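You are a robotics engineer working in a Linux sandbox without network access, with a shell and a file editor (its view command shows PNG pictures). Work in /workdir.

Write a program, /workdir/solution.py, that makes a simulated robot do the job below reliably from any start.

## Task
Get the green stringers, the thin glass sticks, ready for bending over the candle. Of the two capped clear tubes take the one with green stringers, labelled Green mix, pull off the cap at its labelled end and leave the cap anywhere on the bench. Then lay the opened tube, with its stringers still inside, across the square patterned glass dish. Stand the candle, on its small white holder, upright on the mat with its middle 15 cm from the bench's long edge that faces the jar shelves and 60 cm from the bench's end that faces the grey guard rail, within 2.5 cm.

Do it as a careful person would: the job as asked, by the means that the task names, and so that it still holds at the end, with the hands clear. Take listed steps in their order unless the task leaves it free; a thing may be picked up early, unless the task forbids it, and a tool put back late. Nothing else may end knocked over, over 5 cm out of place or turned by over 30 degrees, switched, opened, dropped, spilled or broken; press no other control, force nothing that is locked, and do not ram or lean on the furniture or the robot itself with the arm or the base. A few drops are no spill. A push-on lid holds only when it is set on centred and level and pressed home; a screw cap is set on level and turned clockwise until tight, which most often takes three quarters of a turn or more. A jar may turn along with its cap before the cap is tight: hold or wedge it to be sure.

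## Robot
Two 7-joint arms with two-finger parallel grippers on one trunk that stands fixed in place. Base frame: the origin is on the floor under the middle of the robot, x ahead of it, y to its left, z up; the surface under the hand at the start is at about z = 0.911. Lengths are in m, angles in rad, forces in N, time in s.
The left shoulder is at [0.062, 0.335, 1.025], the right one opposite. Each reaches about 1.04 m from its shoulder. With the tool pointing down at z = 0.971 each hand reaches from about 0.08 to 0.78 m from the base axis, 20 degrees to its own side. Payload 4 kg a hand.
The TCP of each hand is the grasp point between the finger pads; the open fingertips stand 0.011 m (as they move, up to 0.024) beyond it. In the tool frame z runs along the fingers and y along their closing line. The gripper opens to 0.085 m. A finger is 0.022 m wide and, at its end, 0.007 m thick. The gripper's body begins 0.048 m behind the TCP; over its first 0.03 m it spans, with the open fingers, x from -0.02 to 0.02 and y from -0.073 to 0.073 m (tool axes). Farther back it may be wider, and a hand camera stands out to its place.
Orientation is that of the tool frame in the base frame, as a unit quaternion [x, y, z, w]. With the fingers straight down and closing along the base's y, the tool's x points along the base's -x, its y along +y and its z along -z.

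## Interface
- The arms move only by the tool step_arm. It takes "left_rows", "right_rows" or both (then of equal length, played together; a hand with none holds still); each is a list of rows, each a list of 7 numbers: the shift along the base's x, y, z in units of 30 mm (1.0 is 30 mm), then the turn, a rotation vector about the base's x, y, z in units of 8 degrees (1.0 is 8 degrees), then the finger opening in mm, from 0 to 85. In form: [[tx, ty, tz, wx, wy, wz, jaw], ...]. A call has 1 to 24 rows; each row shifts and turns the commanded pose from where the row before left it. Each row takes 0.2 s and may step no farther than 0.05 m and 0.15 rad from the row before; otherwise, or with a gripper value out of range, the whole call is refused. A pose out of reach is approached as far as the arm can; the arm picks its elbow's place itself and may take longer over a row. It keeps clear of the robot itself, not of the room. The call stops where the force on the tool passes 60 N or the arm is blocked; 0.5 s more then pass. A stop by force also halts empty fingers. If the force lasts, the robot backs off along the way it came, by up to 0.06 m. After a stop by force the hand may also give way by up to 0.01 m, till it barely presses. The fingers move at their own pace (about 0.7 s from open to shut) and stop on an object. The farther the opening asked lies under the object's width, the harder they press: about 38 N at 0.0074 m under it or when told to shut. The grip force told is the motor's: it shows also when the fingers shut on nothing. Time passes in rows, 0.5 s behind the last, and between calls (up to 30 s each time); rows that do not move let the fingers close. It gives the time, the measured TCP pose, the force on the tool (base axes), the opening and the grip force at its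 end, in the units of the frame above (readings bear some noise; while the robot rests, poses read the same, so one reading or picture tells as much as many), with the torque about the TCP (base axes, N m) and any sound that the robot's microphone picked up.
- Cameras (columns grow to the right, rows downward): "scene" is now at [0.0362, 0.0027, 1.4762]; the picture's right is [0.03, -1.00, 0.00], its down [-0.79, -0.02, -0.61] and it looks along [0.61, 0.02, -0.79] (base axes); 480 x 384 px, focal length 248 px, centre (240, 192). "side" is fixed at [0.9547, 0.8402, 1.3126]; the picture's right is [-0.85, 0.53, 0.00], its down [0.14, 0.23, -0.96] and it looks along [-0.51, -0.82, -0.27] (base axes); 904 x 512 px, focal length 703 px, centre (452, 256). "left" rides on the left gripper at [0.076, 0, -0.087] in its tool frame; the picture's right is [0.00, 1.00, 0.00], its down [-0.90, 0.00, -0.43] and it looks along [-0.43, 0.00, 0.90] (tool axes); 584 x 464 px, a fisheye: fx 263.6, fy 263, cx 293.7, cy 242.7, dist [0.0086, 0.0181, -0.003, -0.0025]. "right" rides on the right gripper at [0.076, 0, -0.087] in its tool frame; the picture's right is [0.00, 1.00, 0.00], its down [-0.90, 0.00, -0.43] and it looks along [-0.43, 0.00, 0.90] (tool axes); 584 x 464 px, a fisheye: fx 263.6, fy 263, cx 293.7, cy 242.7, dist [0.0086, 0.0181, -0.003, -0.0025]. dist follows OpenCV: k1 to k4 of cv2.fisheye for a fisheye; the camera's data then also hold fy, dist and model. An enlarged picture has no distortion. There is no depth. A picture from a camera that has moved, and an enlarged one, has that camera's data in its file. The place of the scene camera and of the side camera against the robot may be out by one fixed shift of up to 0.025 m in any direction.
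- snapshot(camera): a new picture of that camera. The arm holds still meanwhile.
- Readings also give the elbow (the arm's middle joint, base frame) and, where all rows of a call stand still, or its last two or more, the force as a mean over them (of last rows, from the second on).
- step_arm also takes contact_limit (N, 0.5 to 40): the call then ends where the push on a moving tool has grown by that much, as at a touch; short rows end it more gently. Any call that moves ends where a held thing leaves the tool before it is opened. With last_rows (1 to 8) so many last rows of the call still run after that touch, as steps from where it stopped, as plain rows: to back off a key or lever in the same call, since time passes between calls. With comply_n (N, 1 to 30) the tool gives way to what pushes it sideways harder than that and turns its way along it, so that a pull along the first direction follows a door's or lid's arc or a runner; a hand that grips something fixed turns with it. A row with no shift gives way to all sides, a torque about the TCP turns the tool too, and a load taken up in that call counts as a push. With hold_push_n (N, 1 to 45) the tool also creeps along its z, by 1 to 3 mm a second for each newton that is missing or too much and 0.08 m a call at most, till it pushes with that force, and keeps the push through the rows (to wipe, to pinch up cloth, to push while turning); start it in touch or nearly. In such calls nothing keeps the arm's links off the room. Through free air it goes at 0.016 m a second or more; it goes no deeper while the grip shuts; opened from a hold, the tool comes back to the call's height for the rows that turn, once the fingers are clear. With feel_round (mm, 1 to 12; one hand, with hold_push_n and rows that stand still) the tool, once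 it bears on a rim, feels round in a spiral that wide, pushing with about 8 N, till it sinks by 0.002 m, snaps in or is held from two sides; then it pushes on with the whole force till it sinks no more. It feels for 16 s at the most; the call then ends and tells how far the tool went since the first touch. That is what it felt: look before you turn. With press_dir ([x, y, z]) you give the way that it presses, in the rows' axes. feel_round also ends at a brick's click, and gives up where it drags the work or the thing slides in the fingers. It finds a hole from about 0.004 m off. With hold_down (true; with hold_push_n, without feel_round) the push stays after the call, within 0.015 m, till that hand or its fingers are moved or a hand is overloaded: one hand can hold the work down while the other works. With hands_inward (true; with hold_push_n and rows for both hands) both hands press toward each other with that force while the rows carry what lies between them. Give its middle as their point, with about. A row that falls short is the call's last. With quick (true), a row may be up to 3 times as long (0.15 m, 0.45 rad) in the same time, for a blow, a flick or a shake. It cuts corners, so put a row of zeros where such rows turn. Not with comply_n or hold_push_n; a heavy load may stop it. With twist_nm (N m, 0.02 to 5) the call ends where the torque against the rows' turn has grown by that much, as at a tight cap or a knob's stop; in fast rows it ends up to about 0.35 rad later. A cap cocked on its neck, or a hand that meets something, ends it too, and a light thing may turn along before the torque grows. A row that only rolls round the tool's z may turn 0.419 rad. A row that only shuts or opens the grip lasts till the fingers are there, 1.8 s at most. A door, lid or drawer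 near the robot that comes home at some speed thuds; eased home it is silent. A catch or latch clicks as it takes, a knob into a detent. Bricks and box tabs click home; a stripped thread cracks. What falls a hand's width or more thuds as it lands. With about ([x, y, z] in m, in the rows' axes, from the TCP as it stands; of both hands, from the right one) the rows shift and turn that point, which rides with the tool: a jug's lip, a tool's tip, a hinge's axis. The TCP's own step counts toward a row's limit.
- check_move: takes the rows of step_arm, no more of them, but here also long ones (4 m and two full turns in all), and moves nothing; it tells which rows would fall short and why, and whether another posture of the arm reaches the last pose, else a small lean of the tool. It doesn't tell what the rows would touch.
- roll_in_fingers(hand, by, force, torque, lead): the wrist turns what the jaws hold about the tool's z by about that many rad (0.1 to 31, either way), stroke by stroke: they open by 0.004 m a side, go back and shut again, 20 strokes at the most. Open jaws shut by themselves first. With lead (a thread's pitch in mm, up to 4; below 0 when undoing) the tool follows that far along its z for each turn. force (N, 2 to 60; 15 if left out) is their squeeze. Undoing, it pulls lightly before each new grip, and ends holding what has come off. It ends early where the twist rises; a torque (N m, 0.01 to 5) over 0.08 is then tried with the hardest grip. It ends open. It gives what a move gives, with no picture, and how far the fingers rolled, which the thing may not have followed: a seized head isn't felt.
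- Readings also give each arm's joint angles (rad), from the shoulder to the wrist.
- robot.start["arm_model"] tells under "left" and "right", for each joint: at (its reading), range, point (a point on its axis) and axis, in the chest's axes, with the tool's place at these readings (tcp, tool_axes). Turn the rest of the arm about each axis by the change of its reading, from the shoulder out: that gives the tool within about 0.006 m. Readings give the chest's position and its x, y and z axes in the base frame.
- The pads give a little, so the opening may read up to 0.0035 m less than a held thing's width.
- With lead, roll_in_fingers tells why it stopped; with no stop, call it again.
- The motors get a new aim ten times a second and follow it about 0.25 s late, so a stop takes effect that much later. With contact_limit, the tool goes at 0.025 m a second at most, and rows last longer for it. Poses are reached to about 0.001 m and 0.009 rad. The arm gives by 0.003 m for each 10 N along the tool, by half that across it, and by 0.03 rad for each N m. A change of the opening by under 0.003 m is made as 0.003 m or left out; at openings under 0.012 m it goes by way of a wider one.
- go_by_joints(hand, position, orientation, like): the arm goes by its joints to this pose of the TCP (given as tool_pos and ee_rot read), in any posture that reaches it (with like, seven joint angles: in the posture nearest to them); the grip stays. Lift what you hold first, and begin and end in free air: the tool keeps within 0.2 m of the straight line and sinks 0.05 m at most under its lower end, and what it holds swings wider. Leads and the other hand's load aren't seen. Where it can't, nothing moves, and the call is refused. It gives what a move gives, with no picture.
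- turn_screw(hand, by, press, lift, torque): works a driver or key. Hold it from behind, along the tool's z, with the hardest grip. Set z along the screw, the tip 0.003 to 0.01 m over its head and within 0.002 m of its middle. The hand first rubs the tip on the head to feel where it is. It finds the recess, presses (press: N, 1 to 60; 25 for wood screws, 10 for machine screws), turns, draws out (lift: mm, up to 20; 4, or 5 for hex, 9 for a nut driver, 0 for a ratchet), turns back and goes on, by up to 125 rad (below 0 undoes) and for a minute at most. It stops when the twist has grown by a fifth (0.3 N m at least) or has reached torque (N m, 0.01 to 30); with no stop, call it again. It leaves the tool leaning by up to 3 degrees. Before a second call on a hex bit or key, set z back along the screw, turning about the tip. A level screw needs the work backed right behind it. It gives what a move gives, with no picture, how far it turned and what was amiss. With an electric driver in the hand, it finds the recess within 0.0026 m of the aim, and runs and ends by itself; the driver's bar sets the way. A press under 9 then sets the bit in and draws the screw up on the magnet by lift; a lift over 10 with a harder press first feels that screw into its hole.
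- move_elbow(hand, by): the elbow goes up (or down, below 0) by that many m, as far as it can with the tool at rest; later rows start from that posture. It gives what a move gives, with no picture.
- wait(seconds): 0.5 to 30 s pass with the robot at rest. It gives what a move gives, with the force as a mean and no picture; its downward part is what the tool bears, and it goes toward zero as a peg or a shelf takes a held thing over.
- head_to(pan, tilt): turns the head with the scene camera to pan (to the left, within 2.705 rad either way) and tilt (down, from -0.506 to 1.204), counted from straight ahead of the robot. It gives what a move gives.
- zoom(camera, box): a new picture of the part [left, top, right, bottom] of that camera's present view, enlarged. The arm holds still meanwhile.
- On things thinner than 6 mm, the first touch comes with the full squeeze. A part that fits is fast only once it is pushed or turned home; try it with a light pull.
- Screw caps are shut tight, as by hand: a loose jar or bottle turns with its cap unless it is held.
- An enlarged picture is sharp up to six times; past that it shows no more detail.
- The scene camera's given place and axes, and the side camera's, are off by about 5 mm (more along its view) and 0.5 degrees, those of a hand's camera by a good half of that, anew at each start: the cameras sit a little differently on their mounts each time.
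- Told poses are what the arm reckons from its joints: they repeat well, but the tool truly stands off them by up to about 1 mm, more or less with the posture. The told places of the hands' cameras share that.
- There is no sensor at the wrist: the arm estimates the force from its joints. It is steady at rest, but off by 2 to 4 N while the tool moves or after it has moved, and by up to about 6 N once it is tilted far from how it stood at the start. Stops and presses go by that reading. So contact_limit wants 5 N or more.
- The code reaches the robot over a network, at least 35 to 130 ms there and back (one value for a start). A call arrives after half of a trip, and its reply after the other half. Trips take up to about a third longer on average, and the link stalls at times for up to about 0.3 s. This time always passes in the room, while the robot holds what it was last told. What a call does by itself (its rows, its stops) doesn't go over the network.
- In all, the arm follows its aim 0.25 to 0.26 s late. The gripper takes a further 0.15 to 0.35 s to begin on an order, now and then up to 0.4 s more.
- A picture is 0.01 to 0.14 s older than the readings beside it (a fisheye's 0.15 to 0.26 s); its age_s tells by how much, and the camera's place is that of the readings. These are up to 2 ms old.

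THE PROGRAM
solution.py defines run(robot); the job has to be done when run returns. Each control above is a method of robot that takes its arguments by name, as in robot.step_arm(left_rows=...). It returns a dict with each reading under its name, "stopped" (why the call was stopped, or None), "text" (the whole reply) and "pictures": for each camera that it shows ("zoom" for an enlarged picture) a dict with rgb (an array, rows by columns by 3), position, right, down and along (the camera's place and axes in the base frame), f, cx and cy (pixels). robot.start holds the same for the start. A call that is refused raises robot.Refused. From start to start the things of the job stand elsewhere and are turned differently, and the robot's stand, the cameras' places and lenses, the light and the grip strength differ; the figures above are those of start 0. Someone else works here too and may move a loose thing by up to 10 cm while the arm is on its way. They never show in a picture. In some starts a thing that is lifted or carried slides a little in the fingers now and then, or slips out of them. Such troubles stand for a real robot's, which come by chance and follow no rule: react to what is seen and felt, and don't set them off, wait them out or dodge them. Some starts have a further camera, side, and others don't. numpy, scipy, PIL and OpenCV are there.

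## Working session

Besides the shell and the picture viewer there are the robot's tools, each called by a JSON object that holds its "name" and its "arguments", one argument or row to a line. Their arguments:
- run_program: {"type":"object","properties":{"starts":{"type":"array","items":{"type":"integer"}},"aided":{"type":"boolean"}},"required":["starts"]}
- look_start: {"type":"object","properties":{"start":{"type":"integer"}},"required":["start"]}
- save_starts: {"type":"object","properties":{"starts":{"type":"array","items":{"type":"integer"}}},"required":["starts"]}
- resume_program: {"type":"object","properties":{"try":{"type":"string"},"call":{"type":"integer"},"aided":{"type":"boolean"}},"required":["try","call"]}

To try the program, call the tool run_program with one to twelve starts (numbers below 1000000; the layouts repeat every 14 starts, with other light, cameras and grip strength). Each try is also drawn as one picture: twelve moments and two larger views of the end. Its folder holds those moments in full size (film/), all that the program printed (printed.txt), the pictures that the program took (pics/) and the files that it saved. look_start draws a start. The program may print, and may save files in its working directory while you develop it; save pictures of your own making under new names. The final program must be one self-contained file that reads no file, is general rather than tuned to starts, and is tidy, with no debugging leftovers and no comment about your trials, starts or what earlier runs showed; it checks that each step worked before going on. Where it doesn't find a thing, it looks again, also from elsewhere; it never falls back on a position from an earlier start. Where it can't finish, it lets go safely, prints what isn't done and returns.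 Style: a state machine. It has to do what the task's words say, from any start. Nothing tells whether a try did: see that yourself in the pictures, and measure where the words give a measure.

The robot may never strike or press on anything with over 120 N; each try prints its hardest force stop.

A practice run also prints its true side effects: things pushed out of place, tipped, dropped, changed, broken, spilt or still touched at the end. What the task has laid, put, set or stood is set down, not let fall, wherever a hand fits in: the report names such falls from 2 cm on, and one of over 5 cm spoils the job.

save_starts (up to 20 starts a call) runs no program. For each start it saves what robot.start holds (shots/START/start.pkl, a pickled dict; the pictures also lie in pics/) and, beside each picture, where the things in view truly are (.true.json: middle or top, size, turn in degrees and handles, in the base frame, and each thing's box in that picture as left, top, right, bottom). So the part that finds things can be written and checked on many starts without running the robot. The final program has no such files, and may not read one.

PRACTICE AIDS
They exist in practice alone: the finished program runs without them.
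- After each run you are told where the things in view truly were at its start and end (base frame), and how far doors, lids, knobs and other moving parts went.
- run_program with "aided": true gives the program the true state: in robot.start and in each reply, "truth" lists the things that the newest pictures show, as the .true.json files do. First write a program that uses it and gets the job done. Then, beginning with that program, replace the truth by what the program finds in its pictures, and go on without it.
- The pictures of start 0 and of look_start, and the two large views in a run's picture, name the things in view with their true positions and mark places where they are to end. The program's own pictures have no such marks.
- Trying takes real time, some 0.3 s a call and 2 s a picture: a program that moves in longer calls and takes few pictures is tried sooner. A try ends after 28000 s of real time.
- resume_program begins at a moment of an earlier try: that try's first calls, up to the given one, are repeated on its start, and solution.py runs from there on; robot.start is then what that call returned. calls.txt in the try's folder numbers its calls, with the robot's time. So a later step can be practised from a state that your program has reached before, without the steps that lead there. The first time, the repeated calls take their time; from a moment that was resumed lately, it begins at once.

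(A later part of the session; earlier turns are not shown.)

```bash
cd /workdir && cat src/10_head.py src/20_vision.py
```

```text
"""Opens the tube of green stringers, lays it across the glass dish and stands the candle at its place.

The robot stands between the bench and the jar shelves, so the bench's long edge that faces the
shelves is the near one, and the end that faces the guard rail is the right one. All places come
from the hand cameras. Lengths are in m and angles in rad, in the base frame unless noted.
"""
import cv2
import numpy as np
from numpy import radians
from scipy import ndimage
from scipy.optimize import least_squares
from scipy.sparse import coo_matrix
from scipy.sparse.csgraph import dijkstra
from scipy.spatial.transform import Rotation

X, Y, UP = np.eye(3)

# The robot.
SHOULDER = np.array([0.06, 0.33, 1.025])
UPPER_ARM, FOREARM, WRIST = 0.421, 0.314, 0.31
FAST, SLOW, CREEP = 0.038, 0.018, 0.0025         # travel per row
TOUCH = 6                                        # N

# The bench and the things on it.
BENCH = 0.911
TUBE_RADIUS, TUBE_END = 0.0083, 0.227
BAND_AT, CAP_AT = 0.086, 0.222                   # label's green band and cap, from the tube's middle
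DISH_HALF, DISH_RIM, DISH_CORNER = 0.091, 0.0135, 0.025
FLAME_AT = 0.104

# The job.
GOAL_FROM_EDGE, GOAL_FROM_END = 0.15, 0.60
HIGH = BENCH + 0.21                              # a hand at this height is well over the flame
CARRY = BENCH + 0.05                             # height of the carried tube
CAP_GRIP, CAP_LEAN = np.array([0.001, 0, 0.0185]), radians(60)
CANDLE_GRIP, CANDLE_LEAN, CANDLE_HELD_AT = np.array([0, 0, 0.012]), radians(65), 0.039
MOST_SETBACKS, MOST_STEPS = 8, 45

# Where the hands look from: x, y, z, heading and lean in degrees. Each round ends where the hand then waits.
LOOKOUTS = {
    "left": ([(0.42, 0.25, 1.17, 0, -5), (0.50, 0.48, 1.14, -90, 30)],
             [(0.55, 0.30, 1.18, 0, 15), (0.46, 0.12, 1.22, -45, 10), (0.42, 0.50, 1.14, -70, 30)]),
    "right": ([(0.40, -0.33, 1.17, 0, -5), (0.53, -0.33, 1.17, 0, 15), (0.50, -0.53, 1.12, 85, 30)],
              [(0.52, -0.18, 1.20, 80, 30), (0.59, -0.36, 1.11, 100, 30), (0.44, -0.55, 1.13, 75, 30)]),
}


def wrap(angle):
    return (angle + np.pi) % (2 * np.pi) - np.pi


def flat(heading):
    return np.stack([np.cos(heading), np.sin(heading), np.zeros_like(heading)], axis=-1)


def unit(vectors):
    return vectors / np.linalg.norm(vectors, axis=-1, keepdims=True)


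def grid(*axes):
    return np.stack(np.meshgrid(*axes, indexing="ij"), axis=-1)


# ---------------------------------------------------------------- pictures

LIGHT = np.array([1, 1, 1]) / 3                  # features: weights on log red, green and blue
GREEN = np.array([-1, 1, 0])
BLUE = np.array([-1, 0, 1])
LEAFY = np.array([0, 1, -1])


class View:
    """A fisheye picture with its camera's pose. Colours are logarithms, so contrasts hold in any light."""

    def __init__(self, picture, position, axes):
        self.position, self.axes, self.dist = position, axes, picture["dist"]
        self.focal = np.array([picture["f"], picture["fy"]])
        self.centre = np.array([picture["cx"], picture["cy"]])
        self.colours = np.log(picture["rgb"].astype(np.float32) + 16)
        rows, columns = np.indices(self.colours.shape[:2])
        self.colours[np.hypot(columns - self.centre[0], rows - self.centre[1]) > 0.485 * rows.shape[1]] = np.nan
        self.colours[[0, -1]] = self.colours[:, [0, -1]] = np.nan

    def project(self, points):
        local = (points - self.position) @ self.axes.T
        radius = np.hypot(local[..., 0], local[..., 1]) + 1e-9
        angle = np.arctan2(radius, local[..., 2])
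        bent = np.where(angle < 1.4, angle * np.polyval([*self.dist[::-1], 1], angle ** 2), 9)
        return self.centre + self.focal * local[..., :2] * (bent / radius)[..., None]

    def hide(self, polygon):
        mask = np.zeros(self.colours.shape[:2], np.uint8)
        cv2.fillPoly(mask, [self.project(polygon).astype(np.int32)], 1)
        self.colours[mask > 0] = np.nan

    def sample(self, points):
        """The colours at which these points appear; NaN where they are not in view."""
        pixels = self.project(points).reshape(-1, 1, 2).astype(np.float32)
        parts = [cv2.remap(self.colours, pixels[first:first + 30000], None, cv2.INTER_LINEAR,
                           borderMode=cv2.BORDER_REPLICATE) for first in range(0, len(pixels), 30000)]
        return np.concatenate(parts).reshape(points.shape)


def seen_mean(values, axis, least=1):
    """The mean of the values that are not NaN, or NaN where there are fewer than `least` of them."""
    count = np.isfinite(values).sum(axis)
    return np.where(count >= least, np.nansum(values, axis) / np.maximum(count, 1), np.nan)


def axis_of(place):
    """A place is (x, y, z, heading, pitch) of a thing's own x axis."""
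    return flat(place[..., 3]) * np.cos(place[..., 4:5]) + UP * np.sin(place[..., 4:5])


def edge(start, end, outward, feature, pieces=1):
    """A straight edge in pieces; going outward, the feature is expected to drop by 1."""
    marks = np.linspace(start, end, pieces + 1)
    return [[(a + b) / 2, (b - a) / 2, outward, feature] for a, b in zip(marks, marks[1:])]


def mirrored(pieces):
    return pieces + [[*(np.array(piece[:3]) * [1, -1, 1]), piece[3]] for piece in pieces]


class Outline:
    """The edges of a thing in its own axes, in parts. A round thing always turns its z axis to the camera."""

    def __init__(self, *parts, is_round=False, may_hide=0):
        pieces = np.concatenate(parts).astype(float)
        self.geometry, self.features = pieces[:, :3], pieces[:, 3]
        self.cuts = np.cumsum([len(part) for part in parts[:-1]], dtype=int)
        self.is_round, self.may_hide = is_round, may_hide

    def placed(self, places, view):
        """The middles, half lengths and outward directions of the pieces."""
        axis = axis_of(places)
        across = unit(np.cross(view.position - places[..., :3] if self.is_round else UP, axis))
        frame = np.stack([axis, across, np.cross(axis, across)], axis=-2)
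        middle, half, outward = (self.geometry[:, k] @ frame for k in range(3))
        return middle + places[..., None, :3], half, outward

    def score(self, places, views, margin):
        """The share of the expected contrast that shows across the outline, with weight on its weakest part.

        It is -1 where too many parts are out of view.
        """
        shares = []
        for view in views:
            middle, _, outward = self.placed(places, view)
            drops = [view.sample(middle - step * outward) - view.sample(middle + step * outward)
                     for step in (0.75 * margin, 1.25 * margin)]
            shares.append(np.clip((np.mean(drops, axis=0) * self.features).sum(-1), -1, 1))
        parts = np.array([seen_mean(part, -1, 0.3 * part.shape[-1])
                          for part in np.split(seen_mean(np.array(shares), 0), self.cuts, axis=-1)])
        score = (seen_mean(parts, 0, len(parts) - self.may_hide) + np.fmin.reduce(parts)) / 2
        return np.nan_to_num(score, nan=-1)

    def edges_near(self, place, view, reach):
        """For each piece the strongest edge within reach: its pixel, its normal there and a weight."""
        middle, half, outward = self.placed(place, view)
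        offsets = np.linspace(-reach, reach, 33)
        points = middle[:, None] + offsets[:, None] * outward[:, None]
        strips = view.sample(points + np.linspace(-0.8, 0.8, 7)[:, None, None, None] * half[:, None])
        profiles = (strips.mean(0) * self.features[:, None]).sum(-1)
        slopes = np.nan_to_num(-ndimage.gaussian_filter1d(profiles, 1.5, order=1, mode="nearest"))
        slopes *= 1 - 0.5 * (offsets / reach) ** 2
        pieces, best = np.arange(len(middle)), slopes[:, 1:-1].argmax(1) + 1
        before, peak, after = (slopes[pieces, best + k] for k in (-1, 0, 1))
        shift = np.clip((after - before) / (2 * (2 * peak - before - after) + 1e-9), -1, 1)
        found = middle + (offsets[best] + shift * (offsets[1] - offsets[0]))[:, None] * outward
        normals = unit(view.project(found + half) - view.project(found - half) + 1e-9)[:, ::-1] * [1, -1]
        weights = np.clip(peak * 12, 0, 1) * np.isfinite(profiles).all(1)
        return view.project(found), normals, weights

    def fit(self, guess, spread, views, reaches):
        """Moves the outline from a guess onto the edges in the views; `spread` is how far off the guess may be."""
        change = np.zeros(5)

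        def misses(change, edges):
            place = guess + change * spread
            return np.concatenate([change] + [
                weights * ((view.project(self.placed(place, view)[0]) - pixels) * normals).sum(1)
                for view, (pixels, normals, weights) in zip(views, edges)])

        for reach in reaches:
            edges = [self.edges_near(guess + change * spread, view, reach) for view in views]
            change = least_squares(misses, change, args=(edges,), loss="cauchy", f_scale=max(1, 300 * reach)).x
        return guess + change * spread


FINGERS = Outline(mirrored(
    edge([0.011, 0.042, 0.0077], [0.011, 0.0484, 0.0077], UP, -LIGHT, 3)
    + edge([0.011, 0.0494, 0.0067], [0.011, 0.0494, 0.0007], Y, -LIGHT, 2)
    + edge([0.009, 0.0416, 0.0077], [-0.007, 0.0416, 0.0077], unit(UP - Y), -LIGHT, 3)
    + edge([-0.011, 0.0432, 0.003], [-0.011, 0.0432, -0.02], -Y, -LIGHT, 3)
    + edge([0.007, 0.0561, -0.005], [0.007, 0.0561, -0.022], Y, -LIGHT, 4)))
LABEL_EDGES = (
    mirrored(edge([0.067, TUBE_RADIUS, 0], [0.105, TUBE_RADIUS, 0], Y, GREEN / 0.35, 4)),
    mirrored(edge([0.109, TUBE_RADIUS, 0], [0.188, TUBE_RADIUS, 0], Y, (GREEN + 0.25 * LIGHT) / 0.2, 6)),
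    mirrored(edge([0.0645, 0.001, 0.0083], [0.0645, 0.006, 0.0063], -X, (GREEN + BLUE) / 0.4)
             + edge([0.1065, 0.001, 0.0083], [0.1065, 0.006, 0.0063], -X, LIGHT / 0.5)
             + edge([0.19, 0.001, 0.0083], [0.19, 0.006, 0.0063], X, LIGHT / 0.5)))
LABEL = Outline(*LABEL_EDGES, is_round=True)
TUBE = Outline(*LABEL_EDGES, mirrored(edge([-0.1, 0.0058, 0], [0.06, 0.0058, 0], Y, GREEN / 0.15, 6)), is_round=True)
FLAME = Outline(
    *(edge([0.098, 0.0036 * side, 0], [0.106, 0.0036 * side, 0], side * Y, LIGHT / 0.4, 2) for side in (1, -1)),
    mirrored(edge([0.106, 0.0036, 0], [0.1155, 0.0008, 0], unit(Y + 0.3 * X), LIGHT / 0.3, 2))
    + edge([0.116, -0.0005, 0], [0.116, 0.0005, 0], X, LIGHT / 0.3), is_round=True)
BENCH_CORNER = Outline(edge([0, 0.02, 0], [0, 1.02, 0], -X, -GREEN / 0.15, 20),
                       edge([0.02, 0, 0], [0.52, 0, 0], -Y, -GREEN / 0.15, 20))


def dish_side(heading):
    """The rim of the dish sags between its corners."""
    outward, along = flat(heading), flat(heading + np.pi / 2)
    rim = [DISH_HALF * (outward + t * along) + (DISH_RIM + (DISH_CORNER - DISH_RIM) * t ** 2) * UP
           for t in np.linspace(-0.9, 0.9, 7)]
    return [edge(a, b, outward, BLUE / 0.15)[0] for a, b in zip(rim, rim[1:])]


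DISH = Outline(*map(dish_side, radians([0, 90, 180, 270])), may_hide=1)


# ---------------------------------------------------------------- finding things

class Camera:
    """A hand's camera. Its seat on the gripper is corrected by where it sees the open fingers."""

    def __init__(self, picture, position, turn):
        self.seat = turn.inv().apply(picture["position"] - position)
        self.axes = turn.inv().apply([picture["right"], picture["down"], picture["along"]])
        views = [View(picture, self.seat, self.axes)]
        shift = FINGERS.fit(np.zeros(5), [0.005, 0.005, 0.005, 0, 0], views, (0.008, 0.004, 0.002))
        if FINGERS.score(shift, views, 0.0015) > 0.6:
            self.seat = self.seat - shift[:3]

    def view(self, picture, position, turn, width):
        """The view from a tool pose, with the gripper itself blanked out."""
        view = View(picture, position + turn.apply(self.seat), turn.apply(self.axes))
        pad, tip = width / 2, 0.026 - 2 * width ** 2
        finger = np.array([[0.012, 0, -0.052], [0.012, max(pad - 0.012, 0), -0.05], [-0.012, pad - 0.001, -0.025],
                           [-0.012, pad - 0.001, tip], [0.012, pad - 0.001, tip], [0.012, pad + 0.01, tip],
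                           [0.012, pad + 0.019, tip - 0.012], [0.016, pad + 0.03, tip - 0.035],
                           [0.02, 0.085, -0.04], [0.03, 0.085, -0.085], [0.045, 0, -0.09]])
        for side in (1, -1):
            view.hide(position + turn.apply(finger * [1, side, 1]))
        return view


def places_at(spots, headings, pitch=0.0):
    """Every spot with every heading."""
    spots = spots.reshape(-1, 3)
    return np.column_stack([np.repeat(spots, len(headings), axis=0), np.tile(headings, len(spots)),
                            np.full(len(spots) * len(headings), pitch)])


def spots_around(middle, reach, step, height):
    """A grid of spots at a height."""
    return grid(*(np.arange(m - r, m + r, step) for m, r in zip(middle[:2], reach)), [height])[:, :, 0]


def standing_out(view, spots, feature, size, count):
    """The spots where a patch about `size` spots wide has most of a feature over all its surroundings."""
    values = view.sample(spots) @ feature
    seen = np.isfinite(values)
    values = ndimage.uniform_filter(np.where(seen, values, np.median(values[seen]) if seen.any() else 0), size)
    rise = ndimage.white_tophat(values, 4 * size)
    return spots.reshape(-1, 3)[np.argsort(-rise, axis=None)[:count]]


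def peaks(points, scores, apart, count):
    """Indices of the best scores whose points lie some way apart."""
    scores = scores.copy()
    for _ in range(count):
        best = scores.argmax()
        if scores[best] < 0.2:
            return
        yield best
        scores[np.linalg.norm(points - points[best], axis=1) < apart] = -1


def find_corner(views):
    """The bench's near right corner, with the heading of its right end."""
    spots = spots_around([0.3, -0.6], [0.2, 0.3], 0.012, BENCH)
    places = places_at(spots, radians(np.arange(-12, 13, 2)))
    guess = places[BENCH_CORNER.score(places, views, 0.012).argmax()]
    corner = BENCH_CORNER.fit(guess, [0.02, 0.02, 0, 0.05, 0], views, (0.02, 0.012, 0.008))
    return corner if BENCH_CORNER.score(corner, views, 0.005) > 0.5 else None


def find_dish(views, middle, reach):
    places = places_at(spots_around(middle, reach, 0.014, BENCH), radians(np.arange(-45, 45, 9)))
    guess = places[DISH.score(places, views, 0.016).argmax()]
    dish = DISH.fit(guess, [0.02, 0.02, 0, 0.1, 0], views, (0.02, 0.012, 0.006))
    return dish if DISH.score(dish, views, 0.004) > 0.55 else None


def upright(foot):
    return np.array([*foot, 0, np.pi / 2])


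def flames_in(view, middle, reach):
    """Feet of standing candles that would explain something like a flame in this view."""
    flames = standing_out(view, spots_around(middle, reach, 0.002, BENCH + FLAME_AT), LIGHT, 2, 4000)
    places = places_at(flames - FLAME_AT * UP, [0.0], np.pi / 2)
    scores = FLAME.score(places, [view], 0.003)
    return [places[k, :3] for k in peaks(flames, scores, 0.015, 10) if scores[k] > 0.6]


def find_candle(views, middle, reach):
    """The foot of the standing candle, on which at least two views from different places must agree."""
    sightings = [(foot, view) for view in views for foot in flames_in(view, middle, reach)]
    best, candle = 0, None
    for foot, _ in sightings:
        agreeing = {view: other for other, view in sightings if np.linalg.norm(other - foot) < 0.012}
        if len(agreeing) > 1:
            guess = upright(np.mean(list(agreeing.values()), axis=0))
            place = FLAME.fit(guess, [0.01, 0.01, 0.001, 0, 0], list(agreeing), (0.006, 0.004, 0.003))
            scores = [FLAME.score(place, [view], 0.003) for view in agreeing]
            if np.mean(scores) > 0.55 and sum(scores) > best:
                best, candle = sum(scores), place[:3]
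    return candle


def fit_tube(outline, guess, views, rise):
    """The tube's place near a guess, and how well the views bear it out; `rise` is the doubt in its height."""
    tube = outline.fit(guess, [0.01, 0.01, rise, 0.05, 5 * rise], views, (0.008, 0.005, 0.003))
    return tube, min(outline.score(tube, [view], 0.003) for view in views)


def holds_green(tube, view):
    """Green stringers are as green as the label's band; the dark ones are much bluer."""
    axis = axis_of(tube)
    across = np.linspace(-0.004, 0.004, 5)[:, None, None] * unit(np.cross(view.position - tube[:3], axis))
    stringers, band = (seen_mean(view.sample(tube[:3] + along[:, None] * axis + across) @ LEAFY, None)
                       for along in (np.linspace(-0.12, 0.055, 36), np.linspace(0.07, 0.102, 9)))
    return stringers - band > -0.09


def find_tubes(views, middle, reach):
    """The green tube and the other labelled tube, each from the view that shows it best, or None."""
    found = {True: (0.55, None), False: (0.5, None)}
    for view in views:
        bands = standing_out(view, spots_around(middle, reach, 0.004, BENCH + 0.012), GREEN, 4, 300)
        bands = places_at(bands, radians(np.arange(-180, 180, 4)))
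        places = np.column_stack([bands[:, :3] - BAND_AT * axis_of(bands), bands[:, 3:]])
        for k in peaks(bands[:, :3], TUBE.score(places, [view], 0.006), 0.02, 5):
            tube, score = fit_tube(TUBE, places[k], [view], 0.004)
            green = bool(holds_green(tube, view))
            if score > found[green][0]:
                found[green] = (score, tube)
    return found[True][1], found[False][1]


def find_bare_spot(views, wish, allowed):
    """An allowed spot near the wish where the bench looks plain."""
    spots = spots_around(wish, [0.16, 0.16], 0.004, BENCH)
    unrest = [ndimage.morphological_gradient(ndimage.uniform_filter(
        np.nan_to_num(view.sample(spots), nan=99), (3, 3, 1)), (15, 15, 1)).max(-1) for view in views]
    hidden = [ndimage.maximum_filter(np.isnan(view.sample(spots)[..., 0]), 17) for view in views]
    unrest = np.nan_to_num(seen_mean(np.where(hidden, np.nan, unrest), 0), nan=0.5)
    cost = unrest + 2 * np.linalg.norm(spots - wish, axis=-1) + 9 * ~allowed(spots)
    return spots.reshape(-1, 3)[cost.argmin()]
```

```bash
cd /workdir && cat src/30_motion.py
```

```text
# ---------------------------------------------------------------- motion

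class Setback(Exception):
    """A step did not work; the job lets go, looks at the bench and goes on from what it sees."""


def rotation(pose):
    """A pose is (x, y, z, heading, lean): the camera's side faces the heading, the fingers lean toward it."""
    return Rotation.from_euler("ZYX", [pose[3], -pose[4], np.pi])


def pose_at(point, in_tool, heading, lean):
    """The pose that brings a point of the tool frame to a point of the base frame."""
    pose = np.array([0.0, 0.0, 0.0, heading, lean])
    pose[:3] = point - rotation(pose).apply(in_tool)
    return pose


def shifted(pose, shift):
    return np.concatenate([pose[:3] + shift, pose[3:]])


def rows_between(poses, turns, jaw):
    return [[*((b[:3] - a[:3]) / 0.03), *((v * u.inv()).as_rotvec(degrees=True) / 8), jaw]
            for a, b, u, v in zip(poses, poses[1:], turns, turns[1:])]


class Hand:
    """One arm with its gripper; it keeps track of the commanded pose."""

    def __init__(self, robot, side):
        self.robot, self.side, self.jaw = robot, side, 85.0
        self.sign = 1 if side == "left" else -1
        self.shoulder = SHOULDER * [1, self.sign, 1]
        self.read(robot.start)
        self.camera = Camera(robot.start["pictures"][side], self.position, self.turn)
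        self.aim = np.array([0, 0, 0, self.azimuth(self.position) - self.sign * self.joints[6], 0])
        self.aim_at_tool()

    def read(self, reply):
        self.position = np.array(reply[self.side + "_tool_pos"])
        self.turn = Rotation.from_quat(reply[self.side + "_ee_rot"])
        self.width = reply[self.side + "_grip_width"]
        self.joints = np.array(reply[self.side + "_joint angles"])

    def aim_at_tool(self):
        x, y, z = self.turn.as_matrix().T
        heading = self.aim[3] + wrap(np.arctan2(y[0], -y[1]) - self.aim[3])
        self.aim = np.array([*self.position, heading, np.arctan2(x[2], -z[2])])
        self.aim_turn = self.turn

    def azimuth(self, point):
        return np.arctan2(point[..., 1] - self.shoulder[1], point[..., 0] - self.shoulder[0])

    def unwound(self, heading, point):
        """The same heading, counted so that it lies within the wrist's range of roll at that point."""
        return self.azimuth(point) + wrap(heading - self.azimuth(point))

    def stretch(self, point, heading, lean):
        """Distance from the shoulder to the wrist with the tool at that point."""
        wrist = point - WRIST * (np.sin(lean) * flat(heading) - np.cos(lean) * UP)
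        return np.linalg.norm(wrist - self.shoulder, axis=-1)

    def to_tool(self, point):
        return self.turn.inv().apply(point - self.position)

    def to_base(self, point):
        return self.position + self.turn.apply(point)

    def steps(self, waypoints, pace):
        """Poses one row apart, from the commanded pose through the waypoints."""
        corners = np.array([self.aim, *waypoints])
        legs = np.diff(corners, axis=0)
        length = np.maximum(np.linalg.norm(legs[:, :3], axis=1), np.linalg.norm(legs[:, 3:], axis=1) * 0.3)
        along = np.concatenate([[0], np.cumsum(length + 1e-9)])
        marks = np.linspace(0, along[-1], int(along[-1] / pace) + 2)
        poses = np.column_stack([np.interp(marks, along, column) for column in corners.T])
        return poses, [self.aim_turn] + [rotation(pose) for pose in poses[1:]]

    def play(self, waypoints, pace, **options):
        """Sends the rows; returns why they were stopped, or None."""
        poses, turns = self.steps(waypoints, pace)
        rows = np.array(rows_between(poses, turns, self.jaw)).tolist()
        for first in range(0, len(rows), 24):
            reply = self.robot.step_arm(**{self.side + "_rows": rows[first:first + 24]}, **options)
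            self.read(reply)
            last = min(first + 24, len(rows))
            self.aim, self.aim_turn = poses[last], turns[last]
            if reply["stopped"]:
                self.aim_at_tool()
                return reply["stopped"]
        return None

    def move(self, *waypoints, pace=FAST):
        """Goes through free air and makes sure that the last pose is reached."""
        for route in (waypoints, waypoints[-1:]):
            stopped = self.play(route, pace)
            if stopped:
                raise Setback(f"the {self.side} arm was stopped: {stopped}")
            if (np.linalg.norm(self.position - self.aim[:3]) < 0.004
                    and (self.turn * self.aim_turn.inv()).magnitude() < 0.04):
                return
            self.aim_at_tool()
        raise Setback(f"the {self.side} arm fell short of its pose")

    def swing(self, pose):
        """Goes by the joints to a pose high over the bench, ending with the elbow up and the arm untwisted."""
        wrist = pose[:3] - WRIST * rotation(pose).apply(UP)
        azimuth, arm = self.azimuth(wrist), wrist - self.shoulder
        bend = np.arccos(np.clip((arm @ arm - UPPER_ARM ** 2 - FOREARM ** 2) / (2 * UPPER_ARM * FOREARM), -1, 1))
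        pitch = (np.arctan2(np.hypot(*arm[:2]), arm[2])
                 - np.arctan2(FOREARM * np.sin(bend), UPPER_ARM + FOREARM * np.cos(bend)))
        posture = [-self.sign * azimuth, pitch, 0, bend, 0, np.pi - pitch - bend - pose[4],
                   self.sign * (azimuth - pose[3])]
        try:
            self.read(self.robot.go_by_joints(hand=self.side, position=pose[:3].tolist(), like=list(map(float, posture)),
                                              orientation=rotation(pose).as_quat().tolist()))
            self.aim[3] = self.azimuth(self.position) - self.sign * self.joints[6]
            self.aim_at_tool()
        except self.robot.Refused:
            pass
        self.move(pose)

    def feel(self, pose):
        """Creeps toward a pose and tells whether something was touched on the way."""
        return self.play([pose], CREEP, contact_limit=TOUCH) is not None

    def grip(self, jaw):
        self.jaw = float(jaw)
        self.read(self.robot.step_arm(**{self.side + "_rows": [[0, 0, 0, 0, 0, 0, self.jaw]]}))
        return self.width

    def holds(self):
        return self.jaw == 0 and self.width > 0.008

    def reaches(self, *waypoints):
        poses = np.array([self.aim, *waypoints])
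        rows = rows_between(poses, [rotation(pose) for pose in poses], self.jaw)
        return "every row is in reach" in self.robot.check_move(**{self.side + "_rows": np.array(rows).tolist()})

    def look(self):
        self.read(self.robot.wait(seconds=0.5))
        picture = self.robot.snapshot(camera=self.side)["pictures"][self.side]
        return self.camera.view(picture, self.position, self.turn, self.width)

    def back_off(self):
        """Draws the empty fingers straight back, then rises over everything on the bench."""
        back = shifted(self.aim, -0.07 * self.aim_turn.apply(UP))
        if self.aim[2] < HIGH - 0.02:
            self.play([back, shifted(back, max(HIGH - back[2], 0) * UP)], SLOW)


def distance_to_line(point, middles, axes, back, ahead):
    """How far, seen from above, a point is from lines that run from `back` to `ahead` along their axes."""
    off = (point - middles) * [1, 1, 0]
    along = np.clip((off * axes).sum(-1), back, ahead)
    return np.linalg.norm(off - along[..., None] * axes, axis=-1)


class Routes:
    """The cheapest ways for the level tube from a start, over a grid of states (x, y, heading).

    `room` gives for states how far they are from the nearest hazard; ways with little room cost more.
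    """

    STEP = np.array([0.02, 0.02, radians(10)])
    STATES = grid(np.arange(0.2, 0.75, STEP[0]), np.arange(-0.5, 0.62, STEP[1]), np.arange(-3.84, 2.8, STEP[2]))

    def __init__(self, start, room):
        self.start, self.room = start, room
        spare = room(self.STATES)
        self.price = 1 + 8 * np.clip(1 - spare / 0.06, 0, None) ** 2 + 300 * (spare < 0)
        index = np.arange(spare.size).reshape(spare.shape)
        links = []
        for step in grid(*[[-1, 0, 1]] * 3).reshape(-1, 3)[:13]:
            here, there = (tuple(slice(max(k, 0), n + min(k, 0)) for k, n in zip(way, spare.shape))
                           for way in (step, -step))
            length = np.linalg.norm(step * self.STEP * [1, 1, 0.15])
            links.append([length * (self.price[here] + self.price[there]) / 2, index[here], index[there]])
        costs, here, there = (np.concatenate([link[k].ravel() for link in links]) for k in range(3))
        self.costs, self.before = dijkstra(coo_matrix((costs, (here, there)), (spare.size,) * 2), directed=False,
                                           indices=self.nearest(start), return_predecessors=True)

    def nearest(self, state):
        cell = np.round((state - self.STATES[0, 0, 0]) / self.STEP).astype(int)
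        return np.ravel_multi_index(cell, self.STATES.shape[:3], mode="clip")

    def to(self, end):
        """A smooth way from the start to the end."""
        cells = [self.nearest(end)]
        while self.before[cells[-1]] >= 0:
            cells.append(self.before[cells[-1]])
        way = np.array([self.start, *self.STATES.reshape(-1, 3)[cells[-2:0:-1]], end])
        for _ in range(4):
            way[1:-1] = (way[:-2] + way[1:-1] + way[2:]) / 3
        if self.room(way).min() < min(self.room(self.start), 0) - 0.015:
            raise Setback("the tube has no safe way")
        return way[1:]
```

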